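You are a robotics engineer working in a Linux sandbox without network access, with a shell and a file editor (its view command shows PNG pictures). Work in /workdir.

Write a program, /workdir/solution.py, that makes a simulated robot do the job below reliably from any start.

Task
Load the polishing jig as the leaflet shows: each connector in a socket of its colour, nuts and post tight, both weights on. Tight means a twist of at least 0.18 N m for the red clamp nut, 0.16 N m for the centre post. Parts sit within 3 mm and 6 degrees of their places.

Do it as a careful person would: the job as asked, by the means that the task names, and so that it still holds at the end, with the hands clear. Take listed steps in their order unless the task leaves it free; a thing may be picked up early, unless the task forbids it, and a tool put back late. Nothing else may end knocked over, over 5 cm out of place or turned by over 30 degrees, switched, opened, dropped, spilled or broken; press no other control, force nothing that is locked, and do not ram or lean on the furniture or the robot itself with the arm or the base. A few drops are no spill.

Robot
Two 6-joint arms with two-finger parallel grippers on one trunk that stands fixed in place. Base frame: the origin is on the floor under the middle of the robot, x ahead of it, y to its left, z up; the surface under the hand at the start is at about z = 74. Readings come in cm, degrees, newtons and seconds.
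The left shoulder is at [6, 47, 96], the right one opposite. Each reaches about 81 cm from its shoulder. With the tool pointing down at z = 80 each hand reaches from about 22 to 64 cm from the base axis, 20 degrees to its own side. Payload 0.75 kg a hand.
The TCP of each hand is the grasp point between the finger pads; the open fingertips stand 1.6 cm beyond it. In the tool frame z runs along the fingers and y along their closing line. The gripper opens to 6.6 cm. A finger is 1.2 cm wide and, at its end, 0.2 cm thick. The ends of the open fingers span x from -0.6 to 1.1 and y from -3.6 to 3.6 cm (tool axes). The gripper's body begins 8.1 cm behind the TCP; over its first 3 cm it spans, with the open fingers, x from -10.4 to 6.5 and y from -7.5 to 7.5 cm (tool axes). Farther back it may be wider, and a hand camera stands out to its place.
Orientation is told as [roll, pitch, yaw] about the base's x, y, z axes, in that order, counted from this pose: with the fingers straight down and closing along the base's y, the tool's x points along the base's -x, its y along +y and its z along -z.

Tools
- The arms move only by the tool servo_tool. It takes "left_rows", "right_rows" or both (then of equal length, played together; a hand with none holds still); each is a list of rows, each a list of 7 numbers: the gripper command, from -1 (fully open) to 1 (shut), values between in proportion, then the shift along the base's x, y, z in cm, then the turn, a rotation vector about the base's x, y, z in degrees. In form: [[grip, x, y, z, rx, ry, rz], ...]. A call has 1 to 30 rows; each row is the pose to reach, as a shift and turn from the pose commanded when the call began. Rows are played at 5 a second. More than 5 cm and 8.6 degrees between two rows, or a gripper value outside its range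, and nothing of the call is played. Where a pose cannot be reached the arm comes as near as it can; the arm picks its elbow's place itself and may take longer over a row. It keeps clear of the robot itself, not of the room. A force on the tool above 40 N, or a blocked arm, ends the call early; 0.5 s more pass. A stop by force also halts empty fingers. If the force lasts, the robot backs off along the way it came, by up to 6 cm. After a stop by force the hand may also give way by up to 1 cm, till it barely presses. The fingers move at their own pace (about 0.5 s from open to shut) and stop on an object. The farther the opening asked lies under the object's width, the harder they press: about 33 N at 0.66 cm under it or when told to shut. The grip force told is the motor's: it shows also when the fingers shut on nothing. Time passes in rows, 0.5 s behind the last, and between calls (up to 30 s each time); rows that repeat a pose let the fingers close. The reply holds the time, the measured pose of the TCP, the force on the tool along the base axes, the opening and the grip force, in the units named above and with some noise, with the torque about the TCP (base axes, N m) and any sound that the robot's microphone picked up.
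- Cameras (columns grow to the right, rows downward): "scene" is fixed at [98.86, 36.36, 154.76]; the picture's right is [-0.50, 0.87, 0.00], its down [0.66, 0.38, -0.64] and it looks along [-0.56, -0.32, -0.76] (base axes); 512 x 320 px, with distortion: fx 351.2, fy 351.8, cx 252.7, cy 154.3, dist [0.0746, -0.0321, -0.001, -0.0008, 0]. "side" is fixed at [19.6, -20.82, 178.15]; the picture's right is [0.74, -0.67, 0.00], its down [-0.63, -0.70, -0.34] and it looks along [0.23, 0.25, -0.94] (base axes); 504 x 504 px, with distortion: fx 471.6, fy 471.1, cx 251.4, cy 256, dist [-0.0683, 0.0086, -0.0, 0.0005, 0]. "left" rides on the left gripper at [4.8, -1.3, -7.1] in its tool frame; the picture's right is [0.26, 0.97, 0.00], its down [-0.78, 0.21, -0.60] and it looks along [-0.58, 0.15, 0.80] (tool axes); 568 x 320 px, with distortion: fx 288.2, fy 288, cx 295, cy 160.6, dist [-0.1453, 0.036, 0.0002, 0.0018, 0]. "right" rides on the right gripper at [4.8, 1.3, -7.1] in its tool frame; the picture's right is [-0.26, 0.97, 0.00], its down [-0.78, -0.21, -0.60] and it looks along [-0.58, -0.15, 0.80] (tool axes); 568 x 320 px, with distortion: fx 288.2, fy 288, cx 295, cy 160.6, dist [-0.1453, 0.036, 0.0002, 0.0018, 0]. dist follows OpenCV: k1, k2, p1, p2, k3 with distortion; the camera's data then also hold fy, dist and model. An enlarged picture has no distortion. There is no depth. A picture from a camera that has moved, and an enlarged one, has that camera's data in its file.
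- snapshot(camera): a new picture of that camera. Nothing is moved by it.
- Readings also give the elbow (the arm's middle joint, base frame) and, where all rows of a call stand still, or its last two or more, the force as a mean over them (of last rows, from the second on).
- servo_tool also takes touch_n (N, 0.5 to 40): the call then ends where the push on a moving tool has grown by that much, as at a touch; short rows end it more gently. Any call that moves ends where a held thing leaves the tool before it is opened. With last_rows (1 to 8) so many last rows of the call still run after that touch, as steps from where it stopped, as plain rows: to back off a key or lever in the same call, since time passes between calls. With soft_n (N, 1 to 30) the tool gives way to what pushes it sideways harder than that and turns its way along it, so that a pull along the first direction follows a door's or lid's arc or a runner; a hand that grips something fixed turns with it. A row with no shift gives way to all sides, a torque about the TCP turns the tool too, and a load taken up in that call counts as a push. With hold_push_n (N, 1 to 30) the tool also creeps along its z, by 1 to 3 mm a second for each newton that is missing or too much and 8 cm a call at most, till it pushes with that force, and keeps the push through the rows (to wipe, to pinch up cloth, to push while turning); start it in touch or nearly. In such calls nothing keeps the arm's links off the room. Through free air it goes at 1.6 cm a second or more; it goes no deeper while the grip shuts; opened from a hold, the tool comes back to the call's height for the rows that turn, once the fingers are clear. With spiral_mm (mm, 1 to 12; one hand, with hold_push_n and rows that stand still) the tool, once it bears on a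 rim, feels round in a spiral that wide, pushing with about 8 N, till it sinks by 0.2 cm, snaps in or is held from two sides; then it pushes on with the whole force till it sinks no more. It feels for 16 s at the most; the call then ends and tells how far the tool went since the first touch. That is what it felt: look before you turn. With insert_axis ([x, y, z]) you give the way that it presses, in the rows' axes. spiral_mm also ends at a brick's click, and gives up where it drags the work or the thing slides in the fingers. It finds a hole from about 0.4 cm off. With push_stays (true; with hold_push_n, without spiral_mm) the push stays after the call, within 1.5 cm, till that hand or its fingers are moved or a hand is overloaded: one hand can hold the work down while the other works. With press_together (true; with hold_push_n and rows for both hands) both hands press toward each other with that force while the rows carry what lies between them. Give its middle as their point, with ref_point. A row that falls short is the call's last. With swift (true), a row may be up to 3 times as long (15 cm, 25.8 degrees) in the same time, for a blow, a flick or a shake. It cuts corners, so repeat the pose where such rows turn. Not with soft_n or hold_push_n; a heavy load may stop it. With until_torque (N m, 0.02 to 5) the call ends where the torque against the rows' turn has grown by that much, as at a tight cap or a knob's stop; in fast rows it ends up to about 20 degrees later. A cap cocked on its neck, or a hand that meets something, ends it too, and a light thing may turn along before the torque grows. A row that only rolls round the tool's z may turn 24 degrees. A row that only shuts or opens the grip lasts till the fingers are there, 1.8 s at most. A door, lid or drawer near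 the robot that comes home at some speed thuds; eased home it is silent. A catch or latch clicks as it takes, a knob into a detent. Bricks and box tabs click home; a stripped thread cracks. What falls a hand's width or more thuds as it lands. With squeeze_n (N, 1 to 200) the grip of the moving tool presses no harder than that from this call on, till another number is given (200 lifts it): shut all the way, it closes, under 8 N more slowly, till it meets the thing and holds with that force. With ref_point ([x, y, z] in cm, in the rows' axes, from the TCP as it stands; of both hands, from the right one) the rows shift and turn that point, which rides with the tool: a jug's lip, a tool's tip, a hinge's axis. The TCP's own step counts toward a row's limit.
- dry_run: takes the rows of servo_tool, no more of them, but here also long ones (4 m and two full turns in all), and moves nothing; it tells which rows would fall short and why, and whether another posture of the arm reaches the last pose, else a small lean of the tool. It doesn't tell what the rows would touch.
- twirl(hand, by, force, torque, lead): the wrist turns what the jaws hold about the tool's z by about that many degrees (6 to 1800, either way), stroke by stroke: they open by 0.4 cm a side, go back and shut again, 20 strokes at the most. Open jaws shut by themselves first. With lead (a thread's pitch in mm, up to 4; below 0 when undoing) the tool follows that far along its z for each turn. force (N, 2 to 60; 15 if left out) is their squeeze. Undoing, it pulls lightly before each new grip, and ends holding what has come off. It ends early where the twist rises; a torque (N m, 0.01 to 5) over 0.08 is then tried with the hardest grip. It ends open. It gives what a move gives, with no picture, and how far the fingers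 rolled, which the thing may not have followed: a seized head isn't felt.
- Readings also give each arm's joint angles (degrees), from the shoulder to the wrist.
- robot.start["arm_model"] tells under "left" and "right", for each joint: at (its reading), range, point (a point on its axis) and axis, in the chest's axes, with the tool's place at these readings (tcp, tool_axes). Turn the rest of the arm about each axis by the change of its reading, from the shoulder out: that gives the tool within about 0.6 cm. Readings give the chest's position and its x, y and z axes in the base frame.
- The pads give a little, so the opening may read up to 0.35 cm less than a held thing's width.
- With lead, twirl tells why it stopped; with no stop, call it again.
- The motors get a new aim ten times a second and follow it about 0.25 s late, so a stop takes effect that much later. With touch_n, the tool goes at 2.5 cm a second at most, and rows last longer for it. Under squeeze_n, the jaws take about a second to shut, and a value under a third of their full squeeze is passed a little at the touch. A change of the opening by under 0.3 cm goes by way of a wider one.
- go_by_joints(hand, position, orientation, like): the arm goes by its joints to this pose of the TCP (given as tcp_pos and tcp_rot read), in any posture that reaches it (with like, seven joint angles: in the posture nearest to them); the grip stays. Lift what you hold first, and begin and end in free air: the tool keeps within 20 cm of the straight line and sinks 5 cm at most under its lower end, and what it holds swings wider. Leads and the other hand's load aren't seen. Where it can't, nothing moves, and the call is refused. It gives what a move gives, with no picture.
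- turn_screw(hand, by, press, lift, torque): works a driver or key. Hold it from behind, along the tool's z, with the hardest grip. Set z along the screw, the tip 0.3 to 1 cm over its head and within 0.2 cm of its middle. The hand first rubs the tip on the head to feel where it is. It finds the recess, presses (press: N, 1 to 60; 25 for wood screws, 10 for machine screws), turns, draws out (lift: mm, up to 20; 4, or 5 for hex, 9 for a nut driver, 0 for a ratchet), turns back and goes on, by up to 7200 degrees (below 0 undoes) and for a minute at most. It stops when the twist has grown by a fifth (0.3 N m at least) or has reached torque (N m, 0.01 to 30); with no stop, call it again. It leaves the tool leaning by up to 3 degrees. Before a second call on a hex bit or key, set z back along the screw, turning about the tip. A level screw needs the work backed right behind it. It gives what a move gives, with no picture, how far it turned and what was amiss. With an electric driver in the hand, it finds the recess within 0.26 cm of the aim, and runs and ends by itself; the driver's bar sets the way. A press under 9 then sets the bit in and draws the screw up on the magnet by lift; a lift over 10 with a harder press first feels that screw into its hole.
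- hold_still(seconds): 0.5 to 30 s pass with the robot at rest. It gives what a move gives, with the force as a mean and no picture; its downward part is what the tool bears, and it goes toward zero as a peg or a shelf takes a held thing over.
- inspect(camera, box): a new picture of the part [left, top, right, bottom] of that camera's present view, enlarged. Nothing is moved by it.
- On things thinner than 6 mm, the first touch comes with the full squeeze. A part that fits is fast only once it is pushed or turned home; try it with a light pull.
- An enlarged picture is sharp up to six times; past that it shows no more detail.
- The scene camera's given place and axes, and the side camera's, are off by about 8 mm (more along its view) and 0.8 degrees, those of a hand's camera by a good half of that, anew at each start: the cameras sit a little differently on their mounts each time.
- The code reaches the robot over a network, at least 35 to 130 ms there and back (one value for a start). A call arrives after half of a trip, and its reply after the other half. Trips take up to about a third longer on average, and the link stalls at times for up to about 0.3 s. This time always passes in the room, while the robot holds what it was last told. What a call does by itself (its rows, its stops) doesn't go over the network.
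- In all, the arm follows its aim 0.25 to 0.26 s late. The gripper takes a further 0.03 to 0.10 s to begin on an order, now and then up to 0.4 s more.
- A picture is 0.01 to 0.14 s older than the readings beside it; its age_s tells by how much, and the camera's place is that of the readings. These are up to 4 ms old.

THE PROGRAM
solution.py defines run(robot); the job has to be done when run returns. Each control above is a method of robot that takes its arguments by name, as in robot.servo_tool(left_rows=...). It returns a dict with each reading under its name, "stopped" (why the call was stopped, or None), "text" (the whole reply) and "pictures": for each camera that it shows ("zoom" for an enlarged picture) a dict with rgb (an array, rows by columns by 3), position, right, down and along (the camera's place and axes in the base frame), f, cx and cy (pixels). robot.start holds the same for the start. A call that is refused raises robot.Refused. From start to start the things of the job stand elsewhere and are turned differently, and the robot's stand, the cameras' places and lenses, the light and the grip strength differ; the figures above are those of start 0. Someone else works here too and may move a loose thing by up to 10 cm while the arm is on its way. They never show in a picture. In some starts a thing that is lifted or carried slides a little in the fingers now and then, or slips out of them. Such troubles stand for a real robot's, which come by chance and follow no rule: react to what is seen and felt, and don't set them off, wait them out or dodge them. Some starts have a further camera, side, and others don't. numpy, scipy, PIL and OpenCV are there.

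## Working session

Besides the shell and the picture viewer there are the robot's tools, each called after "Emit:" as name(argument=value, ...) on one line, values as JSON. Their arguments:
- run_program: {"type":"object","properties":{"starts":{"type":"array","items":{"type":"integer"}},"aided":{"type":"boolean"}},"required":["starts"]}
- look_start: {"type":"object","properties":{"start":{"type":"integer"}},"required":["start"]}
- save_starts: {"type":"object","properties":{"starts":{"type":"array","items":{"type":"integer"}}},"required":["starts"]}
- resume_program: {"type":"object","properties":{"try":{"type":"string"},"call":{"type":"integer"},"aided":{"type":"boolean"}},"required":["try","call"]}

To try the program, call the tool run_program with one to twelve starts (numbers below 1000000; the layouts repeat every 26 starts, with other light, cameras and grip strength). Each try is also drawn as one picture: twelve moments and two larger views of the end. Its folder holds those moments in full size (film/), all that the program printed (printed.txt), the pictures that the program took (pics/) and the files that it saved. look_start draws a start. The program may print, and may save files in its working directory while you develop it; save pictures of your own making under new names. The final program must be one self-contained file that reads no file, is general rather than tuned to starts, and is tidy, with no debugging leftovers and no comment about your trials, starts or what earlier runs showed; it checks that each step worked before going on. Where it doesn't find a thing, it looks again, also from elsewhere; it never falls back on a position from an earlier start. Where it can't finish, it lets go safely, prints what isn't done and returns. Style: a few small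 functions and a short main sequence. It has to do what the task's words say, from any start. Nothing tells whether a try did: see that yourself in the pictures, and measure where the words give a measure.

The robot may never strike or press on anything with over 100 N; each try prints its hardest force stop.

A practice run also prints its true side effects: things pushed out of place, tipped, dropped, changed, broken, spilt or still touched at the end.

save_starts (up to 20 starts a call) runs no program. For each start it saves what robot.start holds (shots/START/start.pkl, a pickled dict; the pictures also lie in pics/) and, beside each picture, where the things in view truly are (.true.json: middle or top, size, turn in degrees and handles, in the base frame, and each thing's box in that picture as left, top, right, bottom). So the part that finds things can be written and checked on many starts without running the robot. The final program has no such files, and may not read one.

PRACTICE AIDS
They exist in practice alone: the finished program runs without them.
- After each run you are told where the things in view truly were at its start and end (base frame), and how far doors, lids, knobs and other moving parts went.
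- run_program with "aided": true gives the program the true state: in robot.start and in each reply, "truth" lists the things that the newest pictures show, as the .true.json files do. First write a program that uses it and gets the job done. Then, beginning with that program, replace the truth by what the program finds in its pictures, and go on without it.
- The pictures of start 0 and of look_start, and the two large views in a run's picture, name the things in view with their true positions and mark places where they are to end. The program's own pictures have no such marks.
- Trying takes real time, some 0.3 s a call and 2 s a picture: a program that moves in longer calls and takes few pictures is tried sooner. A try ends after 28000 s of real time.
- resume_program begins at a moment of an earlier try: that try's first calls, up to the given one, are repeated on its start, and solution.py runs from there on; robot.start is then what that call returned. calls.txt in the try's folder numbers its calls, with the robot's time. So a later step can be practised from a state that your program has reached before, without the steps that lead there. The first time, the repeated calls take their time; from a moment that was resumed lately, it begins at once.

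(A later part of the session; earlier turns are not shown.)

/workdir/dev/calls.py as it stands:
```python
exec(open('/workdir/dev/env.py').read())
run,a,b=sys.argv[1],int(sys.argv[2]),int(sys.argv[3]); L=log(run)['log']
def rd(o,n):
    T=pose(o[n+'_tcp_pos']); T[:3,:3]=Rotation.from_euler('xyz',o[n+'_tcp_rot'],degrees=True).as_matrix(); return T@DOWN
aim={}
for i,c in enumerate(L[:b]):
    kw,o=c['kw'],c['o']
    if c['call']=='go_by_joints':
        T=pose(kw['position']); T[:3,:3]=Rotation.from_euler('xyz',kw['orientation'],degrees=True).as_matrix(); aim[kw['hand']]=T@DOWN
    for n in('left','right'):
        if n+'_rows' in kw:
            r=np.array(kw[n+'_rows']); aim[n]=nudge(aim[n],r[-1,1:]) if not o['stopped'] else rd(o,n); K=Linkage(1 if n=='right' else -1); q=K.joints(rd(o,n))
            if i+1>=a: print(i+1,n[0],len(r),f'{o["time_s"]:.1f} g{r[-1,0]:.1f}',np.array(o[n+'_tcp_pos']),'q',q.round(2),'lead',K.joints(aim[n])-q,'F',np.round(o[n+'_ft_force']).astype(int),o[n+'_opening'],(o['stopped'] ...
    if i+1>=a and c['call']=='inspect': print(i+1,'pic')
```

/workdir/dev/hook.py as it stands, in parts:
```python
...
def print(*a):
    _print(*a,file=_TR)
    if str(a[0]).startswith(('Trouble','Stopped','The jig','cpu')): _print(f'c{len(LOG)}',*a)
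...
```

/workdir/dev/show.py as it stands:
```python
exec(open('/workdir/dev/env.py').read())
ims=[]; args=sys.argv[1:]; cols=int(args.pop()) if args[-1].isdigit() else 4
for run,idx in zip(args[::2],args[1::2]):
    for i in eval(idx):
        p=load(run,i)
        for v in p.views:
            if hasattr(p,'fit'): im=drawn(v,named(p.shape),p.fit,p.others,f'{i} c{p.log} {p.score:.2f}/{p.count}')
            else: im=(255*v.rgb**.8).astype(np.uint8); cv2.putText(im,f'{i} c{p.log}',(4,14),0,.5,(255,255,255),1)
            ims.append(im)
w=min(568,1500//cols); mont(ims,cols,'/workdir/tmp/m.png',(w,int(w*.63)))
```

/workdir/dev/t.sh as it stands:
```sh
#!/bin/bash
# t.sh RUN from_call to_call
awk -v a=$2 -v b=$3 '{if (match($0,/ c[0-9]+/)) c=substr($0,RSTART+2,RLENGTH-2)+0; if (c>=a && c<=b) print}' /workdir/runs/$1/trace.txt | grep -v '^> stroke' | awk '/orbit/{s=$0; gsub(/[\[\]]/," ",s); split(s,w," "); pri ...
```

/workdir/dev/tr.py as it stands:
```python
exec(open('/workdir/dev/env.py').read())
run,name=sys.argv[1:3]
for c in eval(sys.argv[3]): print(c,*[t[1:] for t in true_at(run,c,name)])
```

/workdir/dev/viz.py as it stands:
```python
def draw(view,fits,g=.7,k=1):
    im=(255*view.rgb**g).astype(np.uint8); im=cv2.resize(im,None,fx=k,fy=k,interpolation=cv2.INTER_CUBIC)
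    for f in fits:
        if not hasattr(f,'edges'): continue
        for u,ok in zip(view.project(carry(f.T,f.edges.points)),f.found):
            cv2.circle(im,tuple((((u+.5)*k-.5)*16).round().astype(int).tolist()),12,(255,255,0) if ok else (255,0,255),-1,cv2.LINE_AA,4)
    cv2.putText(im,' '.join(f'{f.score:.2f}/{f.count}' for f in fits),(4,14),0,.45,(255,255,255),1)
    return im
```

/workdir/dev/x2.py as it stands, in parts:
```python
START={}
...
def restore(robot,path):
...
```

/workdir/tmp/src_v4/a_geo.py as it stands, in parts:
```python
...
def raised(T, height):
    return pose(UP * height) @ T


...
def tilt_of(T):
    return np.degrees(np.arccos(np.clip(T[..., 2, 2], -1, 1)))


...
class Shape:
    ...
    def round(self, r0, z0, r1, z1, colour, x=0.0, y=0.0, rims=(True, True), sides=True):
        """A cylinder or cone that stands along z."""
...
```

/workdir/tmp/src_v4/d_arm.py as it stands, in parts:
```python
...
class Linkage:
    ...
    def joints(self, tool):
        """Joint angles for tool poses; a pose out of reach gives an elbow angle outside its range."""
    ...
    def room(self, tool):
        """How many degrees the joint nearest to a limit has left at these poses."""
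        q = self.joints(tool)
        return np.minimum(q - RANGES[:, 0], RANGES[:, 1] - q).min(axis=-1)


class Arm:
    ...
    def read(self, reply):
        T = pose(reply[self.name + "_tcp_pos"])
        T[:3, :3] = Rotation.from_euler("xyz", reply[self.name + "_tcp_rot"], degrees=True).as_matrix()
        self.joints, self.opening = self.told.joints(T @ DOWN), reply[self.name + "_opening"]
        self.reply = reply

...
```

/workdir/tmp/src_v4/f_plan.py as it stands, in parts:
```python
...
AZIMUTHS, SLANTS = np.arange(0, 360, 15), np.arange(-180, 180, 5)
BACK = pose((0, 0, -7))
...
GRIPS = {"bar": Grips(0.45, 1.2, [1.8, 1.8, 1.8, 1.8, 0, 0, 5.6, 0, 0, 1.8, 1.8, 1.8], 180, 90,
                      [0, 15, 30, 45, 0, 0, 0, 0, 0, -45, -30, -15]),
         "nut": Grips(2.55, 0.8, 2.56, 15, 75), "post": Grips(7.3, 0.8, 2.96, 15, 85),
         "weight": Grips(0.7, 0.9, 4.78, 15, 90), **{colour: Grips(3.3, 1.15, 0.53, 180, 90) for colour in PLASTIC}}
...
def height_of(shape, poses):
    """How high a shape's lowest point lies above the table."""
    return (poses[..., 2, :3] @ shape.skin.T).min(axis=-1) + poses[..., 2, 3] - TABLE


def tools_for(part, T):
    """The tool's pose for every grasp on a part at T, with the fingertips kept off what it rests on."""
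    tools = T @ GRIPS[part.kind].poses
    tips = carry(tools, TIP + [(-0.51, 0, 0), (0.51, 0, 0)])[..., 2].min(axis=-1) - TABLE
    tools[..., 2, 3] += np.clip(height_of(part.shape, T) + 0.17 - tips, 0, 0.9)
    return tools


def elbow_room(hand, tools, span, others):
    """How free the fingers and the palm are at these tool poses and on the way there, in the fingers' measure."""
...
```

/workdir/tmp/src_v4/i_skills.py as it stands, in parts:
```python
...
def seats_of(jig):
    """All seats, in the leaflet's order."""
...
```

```bash
cd /workdir; cat > tmp/t16.py <<'E'
exec(open('/workdir/dev/env.py').read())
src=open('/workdir/dev/x2.py').read(); START={}
exec('def restore('+src.split('def restore(')[1])
hands,things=restore(None,'/workdir/runs/028_start17/state_s6.pkl')
jig=next(t for t in things if t.kind=='jig'); seats=seats_of(jig); seat=seats[6]
bars=[t for t in things if t.kind=='bar']
others=[t for t in things if t is not bars[0]]
tools=tools_for(bars[0],seat.T)
for h in hands:
  print(h.true.errors)
  for a in (0,6,12,18):
    for s in range(0,72):
        T=tools[a,s]
        if T[2,2]<-.2 and h.true.room(T)>-4 and SLANTS[s]%10==0:
            sp=GRIPS['bar'].spans[a]
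            fr=[elbow_room(h,T[None],sp,[o])[0] for o in others]
            print(h.name,AZIMUTHS[a],SLANTS[s],h.true.joints(T).round(),'room',h.true.room(T).round(1),h.true.room(raised(T,4)).round(1),h.true.room(T@BACK).round(1),'free',round(min(fr),2),others[np.argmin(fr)].kind)
print([ (j['range']) for j in START['arm_model']['right']['joints']] if 'joints' in START['arm_model']['right'] else START['arm_model']['right'])
E
python3 tmp/t16.py
```

```text
[-0.01 -0.05 -0.71  5.93  0.94 -2.51 -0.12 -0.04 -0.06  0.01 -0.04 -0.38  0.23  0.06 -0.02 -0.19 -0.13 -0.06  0.21  0.23]
[-0.15 -0.03 -0.28  2.85 -2.24 -0.84 -0.05  0.02 -0.09 -0.04 -0.01  0.    0.4  -0.02 -3.78 -0.69 -0.03 -0.12  0.08 -2.41]
right 90 -70 [ 53.  69.  51. -91.  49. -68.] room 0.6 6.0 11.9 free -0.74 teal
right 90 -60 [ 51.  67.  48. -73.  47. -84.] room 2.6 7.4 15.4 free -0.73 beige
right 90 -50 [  50.   67.   40.  -54.   50. -103.] room 1.9 6.1 16.2 free -0.75 post
right 270 50 [ 50.  68.  39. -54.  50.  77.] room 1.5 5.6 16.0 free 0.05 teal
right 270 60 [ 51.  67.  47. -74.  47.  96.] room 2.4 7.2 15.3 free -0.65 teal
right 270 70 [ 53.  69.  50. -92.  50. 112.] room 0.6 6.0 12.0 free -1.01 post
{'at': [52.27, 18.47, 0.0, 73.47, 0.04, 88.73, 52.19], 'range': [[-175.0, 175.0], [-104.0, 70.0], [0.0, 0.0], [2.0, 178.0], [-175.0, 175.0], [-105.0, 126.0], [-175.0, 175.0]], 'point': [[6.0, -47.0, -4.81], [6.0, -47.0, 0.0], [6.0, -47.0, 0.0], [15.27, -35.02, 26.57], [27.51, -19.21, 25.89], [33.62, -11.3, 25.56], [33.54, -11.4, 15.08]], 'axis': [[0.0, 0.0, 1.0], [-0.7909, 0.612, 0.0], [0.0, 0.0, 0.0], [-0.7909, 0.612, 0.0], [0.6117, 0.7904, -0.0338], [-0.7908, 0.612, 0.0007], [-0.0077, -0.0088, -0.9999]], 'slides': [False, False, False, False, False, False, False], 'tcp': [33.48, -11.48, 5.58], 'tool_axes':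 [[-1.0, -0.0004, 0.0069], [-0.0005, 1.0, -0.0088], [-0.0069, -0.0088, -0.9999]]}
```

```bash
cd /workdir; python3 dev/show.py 028_start7 '[330,331,376,385,386,396]' 3; python3 dev/tr.py 028_start7 weight '[1410]'; grep -h "weight\*" runs/028_start*/trace.txt | awk '{print $3,$4}' | awk '{split($2,a,"/"); h[$1" "int(a[1]*10)]++} END{for(k in h) print k,h[k]}' | sort
```

```text
1410 ([61.0, -12.8, 74.7], 0, -147.0) ([55.3, -23.9, 74.7], 0, -88.0)
weight* 0 1
weight* 10 3
weight* 4 7
weight* 5 10
weight* 6 15
weight* 7 15
weight* 8 15
weight* 9 24
weight** 5 1
weight** 6 1
weight** 7 12
weight** 8 22
weight** 9 16
```

View /workdir/tmp/m.png

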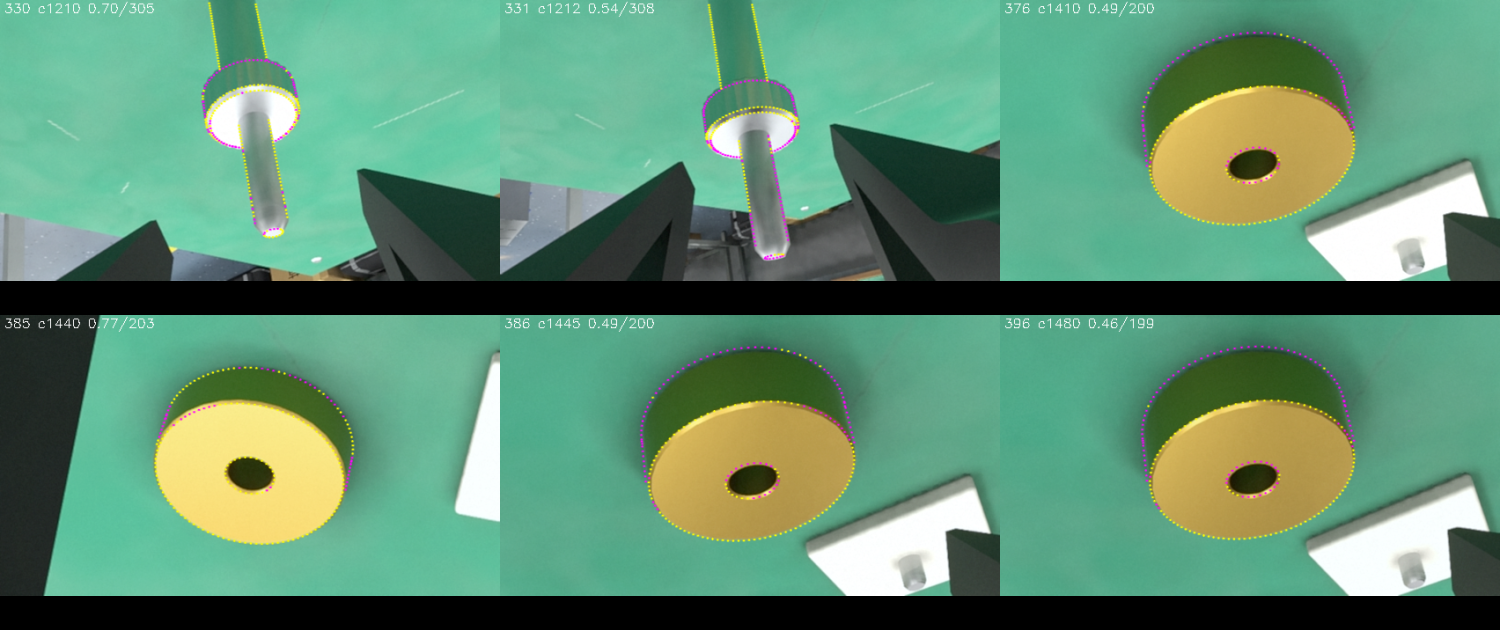

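```bash
cd /workdir; for s in 0 1 2 3 5 9 11 14 23 25; do grep -B2 "^Trouble" runs/028_start$s/trace.txt | grep -v "^--" | grep -v "no way\|no such\|clearing_leg\|THINGS" | cut -c1-150 | sed "s/^/$s: /"; done; dev/t.sh 028_start11 120 242 420
```

```text
0:     #371 c1329 weight* 0.57/199 [-0.14 -0.02  0.16  1.08 -0.69  0.21]
0:     #372 c1331 weight* 0.53/198 [-0.07 -0.03  0.01 -0.45  0.22 -0.03]
0: Trouble with the upper weight: the part is not where it was.
2:   orbit c994 to 31 [0.19 0.18 0.21] 2.46
2:   orbit c995 to 12 [0.24 0.15 0.34] 2.46
2: Trouble with the nut at the beige connectors: it did not get tight.
2: > pick c1110 right nut az135 sl95 [ 29.16 -11.    76.25] tilt 110
2:     #290 c1114 nut* 0.36/279 [-0.26  0.17 -0.02 -0.12 -0.08 -6.99]
2: Trouble with the nut at the teal connectors: the part is not where it was.
3:     #304 c973 nut** 0.82/278 [-0.01 -0.04  0.02  0.21 -0.07 -0.09]
3:   < peck c983 [ 0.15 -0.38  0.14 -2.19  1.   -4.05]
3: Trouble with the nut at the beige connectors: it slipped out.
3:     #324 c1004 nut* 0.96/292 [ 0.05  0.02  0.   -0.04  0.1   0.  ]
3:     #325 c1006 nut* 0.92/227 [ 0.03 -0.01 -0.01  0.07 -0.01 -0.  ]
3: Trouble with the nut at the beige connectors: the fingers missed it.
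11: > pick c160 right nut az240 sl45 [60.83 -1.5  73.98] tilt 0
11:     #93 c163 nut* 0.12/293 [ 1.48 -0.39  0.39  4.5  15.44 -0.06]
11: Trouble with a blue connector: the part is not where it was.
11:     #104 c178 blue* 0.95/175 [ 0.11  0.13 -0.01  0.57 -0.51 -0.22]
11:     #105 c180 blue* 0.97/173 [-0.02  0.02 -0.02  0.18 -0.12 -0.25]
11: Trouble with a blue connector: the fingers missed it.
11: == the nut at the teal connectors c942 tNone
23: > pick c1036 left nut az0 sl90 [36.71  4.25 76.12] tilt 108
23:     #294 c1040 nut* 0.45/215 [ 0.13 -0.19 -0.03 -1.03 -0.12  2.57]
23: Trouble with the nut at the teal connectors: the part is not where it was.
23:     #357 c1354 jig* 0.89/468 [ 0.    0.03 -0.03  0.04  0.02  0.04]
23:     #358 c1354 post** 0.73/491 [-0.   -0.03 -0.01 -0.18  0.11  0.14]
23: Trouble with the centre post: it would not go on.
23:     #407 c1588 post** 0.65/533 [-0.21  0.03  0.03  0.22  0.93  0.31]
23:   < miss_of c1588 [0.06 0.52]
23: Trouble with the centre post: the arm was stopped in row 30 (left hand): the held thing left the tool; the commanded pose is now the measured one.
25:     #235 c660 teal* 0.72/171 [ 0.02  0.    0.    0.01 -0.23  0.85]
25:   < miss_of c660 [0.1 1. ]
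25: Trouble with a teal connector: it would not go on.
25: > pick c1678 right weight az240 sl35 [ 70.52 -29.57  74.  ] tilt 2
25:     #464 c1681 weight* 0.48/201 [-0.39  0.1   0.18  0.86  0.07  0.54]
25: Trouble with the lower weight: the part is not where it was.
25: > pick c1691 right weight az240 sl35 [ 70.47 -29.56  73.95] tilt 0
25:     #467 c1694 weight* 0.49/200 [-0.28 -0.07  0.18  0.43 -0.54  0.1 ]
25: Trouble with the lower weight: the part is not where it was.
 #82 c120 jig* 0.91/1047 [0.03 -0.01 0.03 0. 0.01 -0.05]
 #83 c122 jig* 0.94/1015 [0.01 0.04 -0. -0. 0. -0.06]
 #84 c124 jig* 0.93/1049 [0.01 0.02 -0.01 0.02 0.02 -0.01]
 #85 c126 jig* 0.93/1059 [0. 0.01 0. -0.03 0.01 -0. ]
 #86 c128 jig* 0.92/1042 [0. 0.04 0.01 -0.03 -0.02 -0. ]
 #87 c130 jig* 0.86/981 [0.06 0.04 0.09 0.1 -0.06 0.03]
CHECKPOINT survey 132
THINGS stand[5.0, 0.0, 74.0]/0 jig[50.6, -8.1, 76.2]/0 leaflet[69.3, -5.6, 74.1]/0 rack[48.6, 13.1, 74.1]/0 blue[49.7, 9.1, 74.7]/0 beige[45.8, 10.1, 74.7]/0 teal[50.5, 12.6, 74.7]/0 blue[46.7, 13.6, 74.7]/0 beige[51.4, 16.1, 74.7]/0 teal[47.5, 17.1, 74.7]/0 nut[60.8, -1.5, 74.0]/0 nut[61.9, 3.7, 74.0]/0 bar[60.3, -21.3, 74.0]/0 bar[66.9, 21.2, 74.0]/0 bar[31.5, 12.3, 74.0]/0 post[58.2, 8.6, 74.0]/0 nut rest[44.1, -3
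== a blue connector c132 t265.6
 < clearing_leg c132 ('post', array([32., 0., 74.]))
> pick c132 left post az165 sl25 [58.19 8.62 74. ] tilt 0
 #88 c135 post* 0.80/341 [0.1 -0.08 -0.01 -0.26 -0.48 -0. ]
 #89 c137 post* 0.74/365 [0.01 0. 0. 0.02 -0.01 0. ]
 #90 c147 post* 0.84/348 [-0.23 0.05 0.15 -0.33 0.85 0.19]
> set_down c147 [32. 0. 74.] tilt 0
 #91 c149 post* 0.83/353 [-0. -0.08 -0.03 -0.31 -0.02 -0.08]
 #92 c158 post* 0.84/307 [0.02 0.04 0. -0.25 0.07 0.01]
 < clearing_leg c158 ('nut', array([35. , -16.5 , 73.98]))
> pick c160 right nut az240 sl45 [60.83 -1.5 73.98] tilt 0
 #93 c163 nut* 0.12/293 [1.48 -0.39 0.39 4.5 15.44 -0.06]
Trouble with a blue connector: the part is not where it was.
> recover c163 
> survey c168 ['nut']
 #94 overview left [25.1 20.13 106.37]
 #95 c172 nut* 0.19/299 [-0.27 -0.02 0.06 0. -0.03 -0. ]
 #96 c172 nut* 0.23/278 [0.37 -0.21 -0. 0. 0. -0. ]
 #97 c172 nut* 0.36/213 [0.23 0.55 0.04 8.61 2.87 17.1 ]
 #98 c172 nut* 0.23/280 [0.17 0.39 0.05 0. 0.01 1.47]
 #99 c172 nut* 0.58/300 [0.04 -0.2 -0.44 -19.72 11.69 -16.54]
 #100 c172 nut* 0.82/283 [1.18 0.32 0.27 15.76 1.18 -24.32]
 #101 c172 nut* 0.21/286 [0. -0.08 -0.02 -0. 0.02 5.14]
 #102 c172 nut* 0.17/278 [0.17 -0.13 0. 0.02 -0.01 1.75]
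THINGS blue[49.7, 9.1, 74.7]/0 beige[45.8, 10.1, 74.7]/0 teal[50.5, 12.6, 74.7]/0 blue[46.7, 13.6, 74.7]/0 beige[51.4, 16.1, 74.7]/0 teal[47.5, 17.1, 74.7]/0 nut[61.9, 3.7, 74.0]/0 bar[60.3, -21.3, 74.0]/0 bar[66.9, 21.2, 74.0]/0 bar[31.5, 12.3, 74.0]/0 post[32.0, -0.0, 74.1]/0 nut[61.4, -29.4, 74.0]/0 weight[69.5, -50.4, 74.0]/1 weight[52.3, -38.6, 73.9]/0 nut[61.1, -7.3, 75.3]/90
 < clearing_leg c173 None
 < next_leg c173 cpu 57
> pick c173 right blue az345 sl45 [49.66 9.1 74.68] tilt 0
 #103 c177 rack* 0.91/483 [0.01 -0.04 -0.02 -0.09 0.02 0.01]
 #104 c178 blue* 0.95/175 [0.11 0.13 -0.01 0.57 -0.51 -0.22]
 #105 c180 blue* 0.97/173 [-0.02 0.02 -0.02 0.18 -0.12 -0.25]
Trouble with a blue connector: the fingers missed it.
> recover c182 
> survey c188 ['rack', 'blue', 'beige', 'teal']
 #106 overview left [24.94 19.98 106.13]
 #107 c192 rack* 0.70/859 [-0.04 0.06 0.09 0.06 0.24 0.47]
THINGS nut[61.9, 3.7, 74.0]/0 bar[60.3, -21.3, 74.0]/0 bar[66.9, 21.2, 74.0]/0 bar[31.5, 12.3, 74.0]/0 post[32.0, -0.0, 74.1]/0 nut[61.4, -29.4, 74.0]/0 weight[69.5, -50.4, 74.0]/1 weight[52.3, -38.6, 73.9]/0 nut[61.1, -7.3, 75.3]/90 blue[49.6, 9.1, 74.7]/0 beige[45.8, 10.1, 74.7]/0 teal[50.5, 12.6, 74.7]/0 blue[46.7, 13.6, 74.7]/0 beige[51.4, 16.1, 74.7]/0 teal[47.6, 17.1, 74.7]/0
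 < clearing_leg c194 None
 < next_leg c194 cpu 61
> pick c194 right blue az345 sl45 [49.65 9.12 74.68] tilt 0
 #108 c198 rack* 0.92/486 [0.01 -0.03 -0.02 -0.07 0. -0.02]
 #109 c199 blue* 0.92/183 [0.06 0.08 -0.02 0.65 -0.5 -7.01]
 #110 c201 blue* 0.96/173 [0.06 0.01 -0.01 -0.02 -0.18 -0.97]
 #111 c211 blue* 0.97/155 [0.01 0.04 0.01 1.22 -0.51 -0.26]
> insert c211 a blue connector az53
 #112 c214 jig* 0.95/772 [-0. 0.03 0. -0.06 -0.01 -0.01]
 #113 c216 jig* 0.93/586 [0. 0.01 0.01 0.07 -0. 0.04]
 #114 c218 jig* 0.16/1000 [1.13 -1.79 0.35 0.08 -0.04 0.3 ]
 #115 c218 blue* 0.91/152 [-0.02 -0.07 0.01 -1.73 0.41 -0.53]
 < peck c229 [-0.04 -0.03 -0.13 0.15 0.59 -0. ]
 #116 c231 jig* 0.16/1015 [1.25 -1.91 0.01 -0.39 -0.77 -0.8 ]
 #117 c231 blue* 0.90/126 [-0. 0.01 -0.02 -1.05 0.53 0.14]
 < miss_of c231 [0.03 0.94]
 < sink c236 [0.12 0.1 0.01 -0.82 0.3 0.42]
 #118 c239 jig* 0.95/649 [0.02 -0.01 -0.02 -0. -0.02 0.16]
 #119 c240 jig* 0.21/1006 [1.35 -2.36 -0.13 -0.11 -0.14 -0. ]
 #120 c241 blue* 0.98/169 [0.03 0.04 0.04 1.56 -0.49 0.14]
 < gauge c241 0.06
 < stands c241 True
CHECKPOINT s1 241
== a blue connector c241 tNone
 < clearing_leg c241 None
 < next_leg c241 cpu 65
```

```bash
cd /workdir; python3 dev/tr.py 028_start11 nut '[132,163,172,500,900,942]';python3 dev/calls.py 028_start11 178 184 | cut -c1-250;  python3 dev/show.py 028_start11 '[93,94,95,99,100,105,109,114]' 4; grep THINGS runs/028_start11/trace.txt | tail -1
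```

```text
132 ([62.3, 3.9, 75.4], 0, -12.0) ([62.0, -29.6, 75.4], 0, -66.0) ([61.2, -1.3, 75.4], 0, 156.0)
163 ([62.3, 3.9, 75.4], 0, -12.0) ([62.0, -29.6, 75.4], 0, -66.0) ([61.8, -8.5, 75.3], 90, -176.0)
172 ([62.3, 3.9, 75.4], 0, -12.0) ([62.0, -29.6, 75.4], 0, -66.0) ([61.6, -8.6, 75.3], 90, -176.0) ([44.5, -31.5, 74.6], 0, -90.0)
500 ([62.3, 3.9, 75.4], 0, -12.0) ([62.0, -29.6, 75.4], 0, -66.0) ([61.6, -8.6, 75.3], 90, -176.0)
900 ([49.1, -4.7, 81.0], 0, 4.0) ([54.8, -8.0, 80.9], 0, -88.0) ([61.6, -8.6, 75.3], 90, -176.0)
942 ([49.2, -4.7, 80.9], 0, -54.0) ([54.8, -8.1, 80.9], 0, -88.0) ([61.6, -8.6, 75.3], 90, -176.0)
178 pic
179 r 6 371.7 g0.4 [48.92  7.18 80.27] q [ 48.64  57.13  57.77  25.81  24.33 -32.51] lead [ 0.16 -0.5  -0.72 -0.06 -0.26  0.04] F [-5 -6  2] 1.8 
180 pic
181 r 5 373.6 g0.4 [49.83  8.71 78.52] q [ 49.12  63.33  48.87  22.29  26.03 -28.75] lead [ 0.17 -0.42 -0.9  -0.19  0.12  0.58] F [-6 -7  2] 1.8 
182 r 2 374.8 g1.0 [49.78  8.75 78.55] q [ 49.13  63.24  49.11  22.88  25.78 -29.22] lead [ 0.16 -0.33 -1.13 -0.78  0.36  1.06] F [-2 -2  2] 0.72 
184 r 2 376.9 g0.4 [49.81  8.73 78.51] q [ 49.09  63.34  48.92  22.76  25.97 -29.34] lead [ 0.19 -0.43 -0.95 -0.66  0.18  1.18] F [-4 -3  1] 1.81 
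THINGS nut[48.7, -4.7, 79.4]/0 bar[54.3, -8.1, 78.7]/0 bar[48.6, -11.3, 78.7]/0 bar[48.7, -4.7, 78.6]/0 post[32.0, -0.0, 74.1]/0 nut[54.3, -8.1, 79.5]/0 weight[69.5, -50.4, 74.0]/1 weight[52.3, -38.6, 73.9]/0 nut[61.1, -7.3, 75.3]/90 blue[54.3, -10.1, 76.2]/0 beige[50.4, -3.8, 76.2]/0 teal[50.2, -12.3, 76.2]/0 blue[54.4, -6.3, 76.2]/0 beige[47.1, -5.7, 76.2]/0 teal[46.9, -10.3, 76.2]/0
```

View /workdir/tmp/m.png

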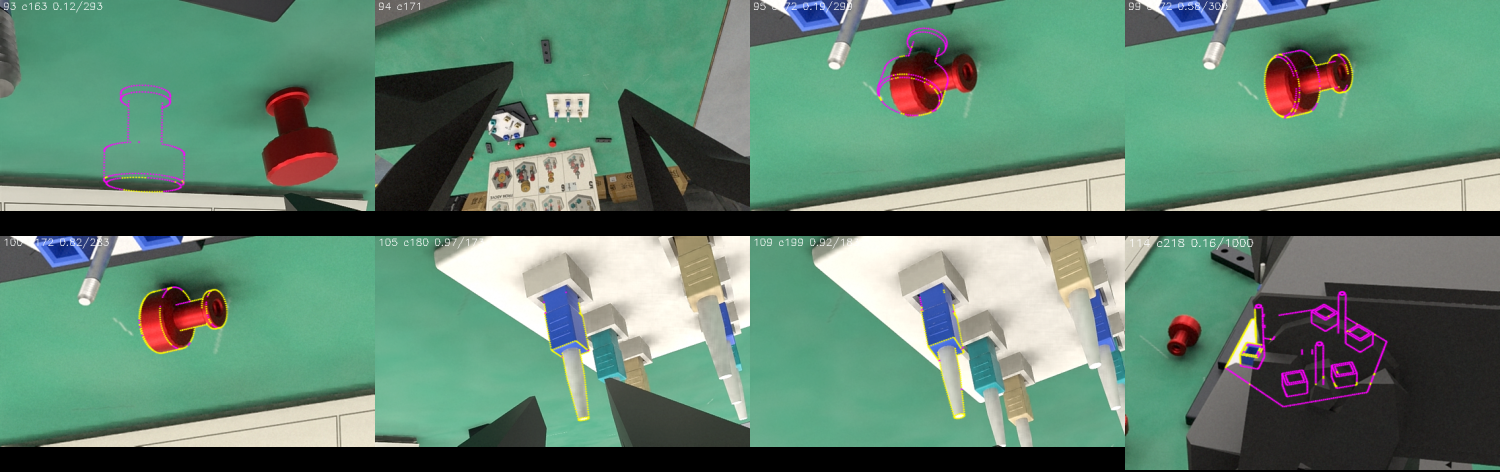

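```bash
cd /workdir; cat > tmp/t17.py <<'E'
exec(open('/workdir/dev/env.py').read())
src=open('/workdir/dev/x2.py').read(); START={}
exec('def restore('+src.split('def restore(')[1])
for st in ('s1','s11'):
  hands,things=restore(None,f'/workdir/runs/028_start11/state_{st}.pkl')
  part=next(t for t in things if t.kind=='nut' and tilt_of(t.T)>45)
  print(part.T[:3,3],part.T[:3,2],height_of(part.shape,part.T))
  others=[t for t in things if t is not part]
  tools=tools_for(part,part.T)
  for h in hands:
   for a in range(24):
    for s in range(0,72):
        T=tools[a,s]
        if T[2,2]<-.2 and abs(T[2,1])<.2 and h.true.room(T)>-3:
            fr=[elbow_room(h,T[None],2.56,[o])[0] for o in others]
            print(h.name,AZIMUTHS[a],SLANTS[s],h.true.joints(T).round(),'room',h.true.room(T).round(1),h.true.room(raised(T,4)).round(1),h.true.room(T@BACK).round(1),'free',round(min(fr),2),others[np.argmin(fr)].kind)
E
python3 tmp/t17.py
```

```text
[61.05 -7.29 75.29] [ 0.07 -1.   -0.01] 0.0
[61.05 -7.29 75.29] [ 0.07 -1.   -0.01] 0.0
```

```bash
cd /workdir; n=$(grep -n "would not go on" runs/028_start25/trace.txt | cut -d: -f1); sed -n "$((n-78)),$((n+32))p" runs/028_start25/trace.txt | sed 's/  */ /g; s/\[ /[/g' | cut -c1-140
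```

```text
 #184 c449 jig* 0.15/1006 [4.62 -0.68 0.47 -0.03 -0.13 -2.86]
 #185 c449 teal* 0.88/149 [-0. -0. 0. -0.04 0.08 -0.6 ]
 < peck c460 [-0.04 -0.18 0.19 1.68 1.94 0.49]
 #186 c462 jig* 0.17/726 [-0.68 1.24 -0.36 -0.55 0.44 1.62]
 #187 c462 teal* 0.80/207 [-0.01 -0.03 -0. -0.4 0.1 -2.77]
 < miss_of c462 [0.29 1.28]
 #188 c465 jig* 0.17/779 [-1.05 0.23 0.28 0.07 -0.48 1.88]
 #189 c465 teal* 0.92/194 [0. 0.02 0. 0.35 -0.14 1.88]
 < peck c476 [0.2 -0.27 0.04 0.68 0.22 0.18]
 #190 c478 jig* 0.17/747 [-0.97 0.61 0.02 -0.07 -0.07 2.23]
 #191 c478 teal* 0.67/190 [0.02 -0.01 0. -0.28 -0.35 0.32]
 < miss_of c478 [0.37 1.16]
 #192 c481 jig* 0.17/771 [-1.05 0.31 0.15 0.03 -0.48 2.11]
 #193 c481 teal* 0.93/181 [-0.02 0.01 -0.01 0.3 0.48 -1.01]
 < peck c491 [0.11 -0.32 0.25 0.91 0.88 -0.09]
 #194 c493 jig* 0.18/723 [-0.69 1.2 -0.32 -0.71 0.32 1.74]
 #195 c493 teal* 0.72/189 [0.02 -0.03 -0.01 -0.45 0.03 -0.99]
 < miss_of c493 [0.36 1.33]
 #196 c496 jig* 0.16/995 [4.37 -0.57 0.3 -0.15 0.29 0.91]
 #197 c496 teal* 0.95/198 [-0.01 0.03 0.01 0.41 -0.16 1.25]
 < peck c509 [0.15 -0.19 0.05 1.13 0.47 0.54]
 #198 c511 jig* 0.12/687 [-0.65 0.82 0.21 0.22 0.17 -0.15]
 #199 c511 teal* 0.67/189 [0.01 -0. 0.01 -0.19 -0.11 0.68]
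 < miss_of c511 [0.37 1.16]
 #200 c514 jig* 0.18/766 [-1.26 -0.08 0.69 -0.8 -0.79 -0.81]
 #201 c514 teal* 0.92/169 [-0.02 0.01 -0. 0.15 0.23 -0.36]
 < peck c526 [0.13 -0.2 -0.04 1.51 0.23 0.49]
 #202 c528 jig* 0.15/695 [-0.57 1.11 -0.08 0.18 0.31 -0.55]
 #203 c528 teal* 0.74/168 [0.03 -0.02 -0.01 -0.21 -0.19 -0.67]
 < miss_of c528 [0.09 0.99]
 #204 c531 jig* 0.16/772 [-1.05 0.28 0.24 -0.08 -0.55 1.86]
 #205 c531 teal* 0.92/182 [-0.03 0.02 -0. 0.26 0.38 0.34]
 < peck c544 [0.09 -0.25 0.04 1.33 0.75 0.62]
 #206 c546 jig* 0.18/706 [-0.74 1.07 -0.18 -0.54 0.58 1.71]
 #207 c546 teal* 0.84/188 [0. -0.01 -0.01 -0.1 0.28 0.69]
 < miss_of c546 [0.38 1.15]
 #208 c549 jig* 0.15/1005 [4.73 -0.46 0.34 -0.27 -0.32 -2.51]
 #209 c549 teal* 0.87/192 [0.02 0.01 -0. 0.25 -0.42 -0.38]
 < peck c559 [0.04 -0.1 -0.05 1.69 0.42 0.23]
 #210 c561 jig* 0.18/722 [-0.7 1.17 -0.3 -0.53 0.2 1.75]
 #211 c561 teal* 0.74/168 [-0.01 -0. 0.01 -0.26 0.06 -0.64]
 < miss_of c561 [0.21 1.1 ]
 #212 c564 jig* 0.17/751 [-0.67 1.22 -0.36 -0.63 0.1 1.7 ]
 #213 c564 teal* 0.81/180 [-0.01 0.02 -0. 0.34 0.27 0.41]
 < peck c576 [0.13 -0.15 -0.04 1.74 1.57 0.24]
 #214 c578 jig* 0.17/766 [-0.92 0.58 -0.05 -0.09 0.02 2.69]
 #215 c578 teal* 0.75/169 [0.01 -0.02 0. -0.26 -0.23 -0.68]
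 < miss_of c578 [0.1 1.04]
 #216 c581 jig* 0.15/1000 [4.46 -0.53 0.33 0.23 0.02 -0.21]
 #217 c581 teal* 0.91/181 [-0.02 0.02 0. 0.24 0.28 0.32]
 < peck c592 [-0.01 -0.19 0.08 1.56 1.55 0.36]
 #218 c594 jig* 0.17/735 [-0.93 0.65 0.02 -0.18 -0.37 1.99]
 #219 c594 teal* 0.82/196 [0.01 -0. -0. -0.01 -0.03 -0.78]
 < miss_of c594 [0.33 1.19]
 #220 c597 jig* 0.16/746 [-0.69 1.12 -0.26 -0.48 0.34 1.83]
 #221 c597 teal* 0.84/191 [0.02 0. -0.01 0.19 -0.21 0.49]
 < peck c609 [0.06 -0.18 -0.11 0.99 0.82 0.59]
 #222 c611 jig* 0.17/733 [-0.76 1.04 -0.26 -0.33 0.05 1.55]
 #223 c611 teal* 0.81/171 [-0. -0.01 0.01 -0.37 0.04 -0.77]
 < miss_of c611 [0.11 1.02]
 #224 c614 jig* 0.15/1006 [4.7 -0.47 0.31 -0.25 0. -2.88]
 #225 c614 teal* 0.83/182 [-0.02 0.02 -0.01 0.39 0.37 0.93]
 < peck c624 [0.18 -0.15 0.11 1.24 0.85 0.34]
 #226 c626 jig* 0.17/757 [-0.99 0.44 0.15 -0.14 -0.42 2.14]
 #227 c626 teal* 0.73/191 [0.02 -0.01 0.01 -0.27 -0.48 -0.48]
 < miss_of c626 [0.23 1.25]
 #228 c629 jig* 0.15/1003 [4.6 -0.59 0.47 -0.19 -0.21 -2.28]
 #229 c629 teal* 0.88/204 [-0.02 0. -0. 0.11 0.27 -0.05]
 < peck c640 [0.09 -0.27 0.13 0.92 0.22 0.75]
 #230 c642 jig* 0.18/731 [-0.74 1.1 -0.29 -0.27 0.08 1.45]
 #231 c642 teal* 0.73/202 [0.02 -0.01 -0.07 -0.46 -0.77 -0.95]
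 < miss_of c642 [0.45 1.18]
 #232 c645 jig* 0.18/761 [-1.07 0.25 0.18 0.16 -0.57 1.95]
 #233 c645 teal* 0.77/177 [-0.03 -0.01 -0.03 0.06 0.87 -2.82]
 < peck c658 [0.01 -0.17 -0.11 1.77 1.39 0.45]
 #234 c660 jig* 0.13/702 [-0.62 0.96 0.07 0.3 0.02 0.02]
 #235 c660 teal* 0.72/171 [0.02 0. 0. 0.01 -0.23 0.85]
 < miss_of c660 [0.1 1. ]
Trouble with a teal connector: it would not go on.
> recover c661 
> set_down c663 [35. 9. 74.] tilt 0
 #236 c666 teal* 0.82/223 [0.03 0.03 -0.06 -0.35 -0.1 1.61]
 #237 c679 teal* 0.94/253 [0.04 0.21 -0.03 -0.75 0.43 0.29]
> survey c685 ['teal']
 #238 overview left [25.02 19.87 106.07]
 #239 c689 teal* 0.55/252 [0. -0.04 -0.09 -0.16 0.08 18.55]
 #240 c689 teal* 0.69/229 [0.09 -0.1 -0.27 -0.13 -0.12 -5.15]
 #241 c689 teal* 0.86/241 [0.02 -0.04 -0.13 -0.03 -0.01 29.63]
 #242 c689 teal* 0.86/236 [0.03 -0.04 -0.14 0. -0.05 -14.84]
 #243 c689 teal* 0.27/271 [0.23 0.01 0.02 0.01 -0. 14.86]
 #244 c689 teal* 0.32/269 [0.38 0.03 0. 0.02 -0.02 16.79]
 #245 c689 teal* 0.27/291 [-0.51 -0.32 -0.02 0.03 -0.04 17.79]
 #246 c689 teal* 0.50/277 [-0.55 -0.18 0.01 21.07 14.14 19.12]
THINGS blue[55.5, 5.0, 76.2]/0 beige[48.1, 5.3, 76.2]/0 blue[55.5, 1.2, 76.2]/0 beige[51.4, 7.3, 76.2]/0 teal[38.9, 25.8, 74.7]/0 weight[63.
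 < clearing_leg c690 None
 < next_leg c690 cpu 100
> pick c690 left teal az345 sl20 [38.91 25.85 74.69] tilt 0
 #247 c694 rack* 0.90/288 [0.16 -0.14 0.01 -0.98 -0.03 -0.66]
 #248 c695 teal* 0.80/200 [0.06 0.01 -0.01 0.62 0.14 -0.24]
 #249 c697 teal* 0.83/204 [0.01 0.01 0. 0.11 -0.09 -0.01]
 #250 c707 teal* 0.82/159 [-0.04 0.07 0.03 0.27 0.9 1.19]
> insert c707 a teal connector az75
 #251 c710 jig* 0.92/678 [-0.03 0.03 -0.02 -0.01 0.01 -0.33]
 #252 c712 jig* 0.92/618 [-0. -0.03 -0.01 -0.01 0.02 0.04]
 #253 c714 jig* 0.13/1001 [4.77 -2.57 0.05 0.11 -0.31 0.18]
 #254 c714 teal* 0.84/174 [-0.04 -0.05 0.01 -1.59 -0.25 -4.01]
 < peck c719 [0. -0. -0.42 0.24 0.1 -0.15]
 #255 c721 jig* 0.10/1015 [3.53 -2.22 -0.03 -0.02 -0.46 2.3 ]
 #256 c721 teal* 0.61/138 [-0.01 0.02 -0. 0.21 0.12 2.4 ]
 < miss_of c721 [0.03 0.65]
 < sink c724 [0.1 -0.06 0.04 0.59 -0.06 0.4 ]
```

```bash
cd /workdir; python3 dev/calls.py 028_start25 463 494 | sed 's/  */ /g; s/\[ /[/g' | cut -c1-200; python3 dev/calls.py 028_start25 712 722 | sed 's/  */ /g; s/\[ /[/g' | cut -c1-200; dev/t.sh 028_start25 400 450; cat tmp/t15.py
```

```text
463 l 3 659.7 g1.0 [47.76 -0.4 82.83] q [49.85 50.77 56.88 -5.06 50.15 20.58] lead [-0.13 -3.38 -0.28 -0.21 -0.29 -0.13] F [0 -1 -3] 0.39 
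464 pic
465 pic
466 l 3 661.7 g1.0 [47.79 0.11 82.39] q [49.82 48.98 61.87 -6.82 44.99 22.49] lead [-0.23 -3.43 0.99 -0.02 -1.11 0. ] F [7 -8 -1] 0.39 
467 l 3 662.9 g1.0 [47.77 0.14 82.42] q [49.84 48.95 61.83 -6.89 45.19 22.57] lead [-0.01 -0.43 -0.46 -0.12 -0.1 0.1 ] F [-5 6 0] 0.39 
468 l 1 663.8 g1.0 [47.77 0.14 82.36] q [49.84 49. 61.86 -6.9 45.11 22.58] lead [0.01 -0.28 -0.52 -0.18 0.04 0.16] F [-6 6 1] 0.39 
469 l 1 664.7 g1.0 [47.7 0.2 82. ] q [49.81 49.39 61.69 -6.7 45.36 22.55] lead [0.04 -0.53 -0.33 -0.39 -0.21 0.19] F [-6 7 0] 0.39 
470 l 3 666.0 g1.0 [47.82 0.15 82.29] q [49.85 49.41 61.07 -7.04 45.97 22.67] lead [-0.03 -1.85 0.11 0.05 -0.65 -0.36] F [-4 4 -1] 0.39 
471 l 3 667.3 g1.0 [47.8 0.16 82.36] q [49.86 49.37 60.98 -6.99 46.21 22.45] lead [0.01 -1.79 -0.4 0.22 -0.03 -0.16] F [-4 4 0] 0.39 
472 l 3 668.5 g1.0 [47.76 0.09 82.11] q [49.87 49.93 60.26 -6.7 46.82 22.46] lead [-0.01 -0.72 0.21 -0.11 -0.71 0.18] F [-6 6 0] 0.39 
473 l 1 669.4 g1.0 [47.74 0.12 81.95] q [49.88 50.06 60.3 -6.74 46.77 22.43] lead [-0.01 -0.6 0.17 -0.07 -0.66 0.22] F [-4 4 2] 0.39 
474 l 1 670.2 g1.0 [47.84 -0.03 81.98] q [49.91 50.06 60.42 -6.89 46.04 22.63] lead [-0.05 -0.46 0.06 0.08 0.07 0.02] F [1 -2 2] 0.39 
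475 l 1 671.1 g1.0 [47.86 0.04 81.84] q [49.86 50.16 60.47 -6.9 46. 22.51] lead [0.01 -0.43 0.01 0.09 0.11 0.14] F [-4 5 3] 0.39 
476 l 1 672.0 g1.0 [47.87 0.03 81.83] q [49.89 50.16 60.51 -7.05 45.89 22.55] lead [-0.02 -0.29 -0.04 0.24 0.21 0.1 ] F [2 -2 9] 0.39 
477 pic
478 pic
479 l 3 674.4 g1.0 [48.05 -0.19 82.65] q [49.87 49.9 59.45 -6.82 46.84 22.52] lead [-0.13 -3.48 -0.19 0.09 -0.29 -0.37] F [0 0 -3] 0.39 
480 pic
481 pic
482 l 3 676.4 g1.0 [47.64 0.04 82.3 ] q [50.1 49.07 61.85 -7.38 45.13 23.88] lead [0.12 -3.6 1.2 -0.2 -1.28 0.06] F [6 -8 -2] 0.39 
483 l 3 677.6 g1.0 [47.62 0.12 82.3 ] q [50.11 48.95 62.09 -7.61 45.09 23.97] lead [-0.01 -1.76 -0.74 0.25 0.38 -0.37] F [-2 2 -2] 0.39 
484 l 3 678.9 g1.0 [47.59 0.08 82.29] q [50.13 48.97 62.07 -7.51 45.07 23.74] lead [-0.01 -0.37 -0.48 0.12 -0.02 -0.12] F [-1 3 1] 0.39 
485 l 3 680.1 g1.0 [47.69 0.04 82.51] q [50.13 49.03 61.48 -7.64 45.65 23.7 ] lead [0.01 -1.89 0.09 0.16 -0.35 -0.19] F [-3 4 -1] 0.39 
486 l 3 681.3 g1.0 [47.57 0.02 82.04] q [50.17 49.62 61.12 -7.33 45.96 23.75] lead [-0.03 -0.65 -0.14 -0.02 -0.24 0.15] F [-5 8 1] 0.39 
487 l 3 682.6 g1.0 [47.76 -0.1 82.47] q [50.17 49.67 60.21 -7.52 46.69 23.88] lead [0.01 -1.91 0.41 -0.09 -0.57 0.07] F [-3 5 -1] 0.39 
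488 l 3 683.9 g1.0 [47.67 -0.04 82.21] q [50.16 49.88 60.22 -7.32 46.84 23.77] lead [0.02 -0.42 -0.51 0.05 0.24 -0.28] F [-4 4 1] 0.39 
489 l 1 684.8 g1.0 [47.6 -0.13 82.06] q [50.17 50.26 59.65 -6.88 47.34 23.12] lead [0.01 -0.75 0.06 -0.39 -0.26 0.37] F [-3 4 0] 0.39 
490 l 1 685.6 g1.0 [47.62 -0.12 82.05] q [50.17 50.3 59.6 -6.95 47.39 23.07] lead [0.01 -0.65 0.12 -0.32 -0.3 0.42] F [-3 2 2] 0.39 
491 l 1 686.5 g1.0 [47.64 -0.14 82.04] q [50.14 50.29 59.67 -6.87 47.19 22.99] lead [0.04 -0.5 0.05 -0.4 -0.11 0.5 ] F [-2 2 2] 0.39 
492 pic
493 pic
494 l 3 688.6 g1.0 [47.76 -0.44 82.89] q [50.18 50.14 58.3 -6.53 48.43 22.57] lead [0.13 -3.6 0.18 -0.2 -0.59 0.16] F [-1 1 -4] 0.39 
712 pic
713 pic
714 pic
715 l 3 932.2 g1.0 [47.56 0.15 81.88] q [48.11 52.84 53.77 1.22 54.79 7.08] lead [0.26 -0.33 -0.98 -0.5 0.3 0.53] F [-4 6 0] 0.35 
716 l 1 933.3 g1.0 [47.54 0.2 81.55] q [48.2 53.24 53.56 0.79 54.94 7.35] lead [0.17 -0.43 -0.76 -0.06 0.14 0.27] F [-3 3 1] 0.35 
717 l 1 934.1 g1.0 [47.56 0.16 81.53] q [48.18 53.28 53.54 0.9 54.81 7.26] lead [0.19 -0.33 -0.74 -0.17 0.28 0.35] F [2 -2 2] 0.35 
718 l 1 935.0 g1.0 [47.51 0.18 81.37] q [48.24 53.37 53.66 0.77 54.71 7.39] lead [0.13 -0.28 -0.86 -0.05 0.38 0.23] F [-4 7 0] 0.35 
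719 l 1 935.8 g1.0 [47.51 0.18 81.35] q [48.24 53.39 53.66 0.77 54.69 7.39] lead [0.13 -0.16 -0.87 -0.05 0.4 0.23] F [2 -1 1] 0.35 
720 pic
721 pic
722 l 3 938.4 g1.0 [47.51 0.16 80.79] q [48.18 53.95 53.67 1.04 54.2 5.36] lead [0.02 -0.29 -0.37 0.15 -0.19 -0.15] F [-3 4 2] 0.35 
 #172 c401 jig* 0.14/995 [4.31 -0.22 0.22 -0.02 0.28 1.87]
 #173 c401 teal* 0.67/135 [-0.22 0.14 0.08 2.38 3.34 -0.56]
 < peck c411 [0.05 -0.12 -0.05 0.66 0.71 0.05]
 #174 c413 jig* 0.17/730 [-0.81 0.98 -0.21 -0.27 0.05 2.09]
 #175 c413 teal* 0.72/144 [-0.01 -0. -0. -0.06 0.24 -1.11]
 < miss_of c413 [0.12 1.07]
 #176 c416 jig* 0.15/1006 [4.63 -0.69 0.49 -0.14 0.06 -2.72]
 #177 c416 teal* 0.92/150 [-0.02 0.01 -0.01 0.28 0.34 0.03]
 < peck c426 [0.11 -0.14 0.01 1.18 0.77 0.02]
 #178 c428 jig* 0.18/722 [-0.71 1.17 -0.32 0.02 0.18 1.44]
 #179 c428 teal* 0.71/145 [0.02 -0.01 0.01 -0.28 -0.42 -0.48]
 < miss_of c428 [0.19 1.11]
 #180 c431 jig* 0.15/761 [-0.89 0.72 -0.05 -0.4 -0.64 1.92]
 #181 c431 teal* 0.93/151 [-0.03 0.02 -0.01 0.41 0.48 0.76]
 < peck c444 [0.06 -0.07 -0.12 1.42 1. 0.4 ]
 #182 c446 jig* 0.18/728 [-0.7 1.19 -0.35 -0.24 0.12 1.54]
 #183 c446 teal* 0.72/144 [0.01 -0. -0. -0.05 -0.04 -0.25]
 < miss_of c446 [0.05 1. ]
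 #184 c449 jig* 0.15/1006 [4.62 -0.68 0.47 -0.03 -0.13 -2.86]
 #185 c449 teal* 0.88/149 [-0. -0. 0. -0.04 0.08 -0.6 ]
exec(open('/workdir/dev/env.py').read())
for d in sorted(glob.glob('runs/028_*')):
    out=[]
    for k in (3,6,9,10,11,12,13,15):
        f=f'{d}/state_s{k}.pkl'
        if os.path.exists(f):
            H=pickle.load(open(f,'rb'))['hands']; out.append(f'{k}:'+'/'.join(f"{h['lags'][0,1]:.1f},{h['lags'][1,1]:.1f},{h['lags'][0,2]:.1f},{h['lags'][1,2]:.1f}" for h in H))
    print(d[9:],*out)
```

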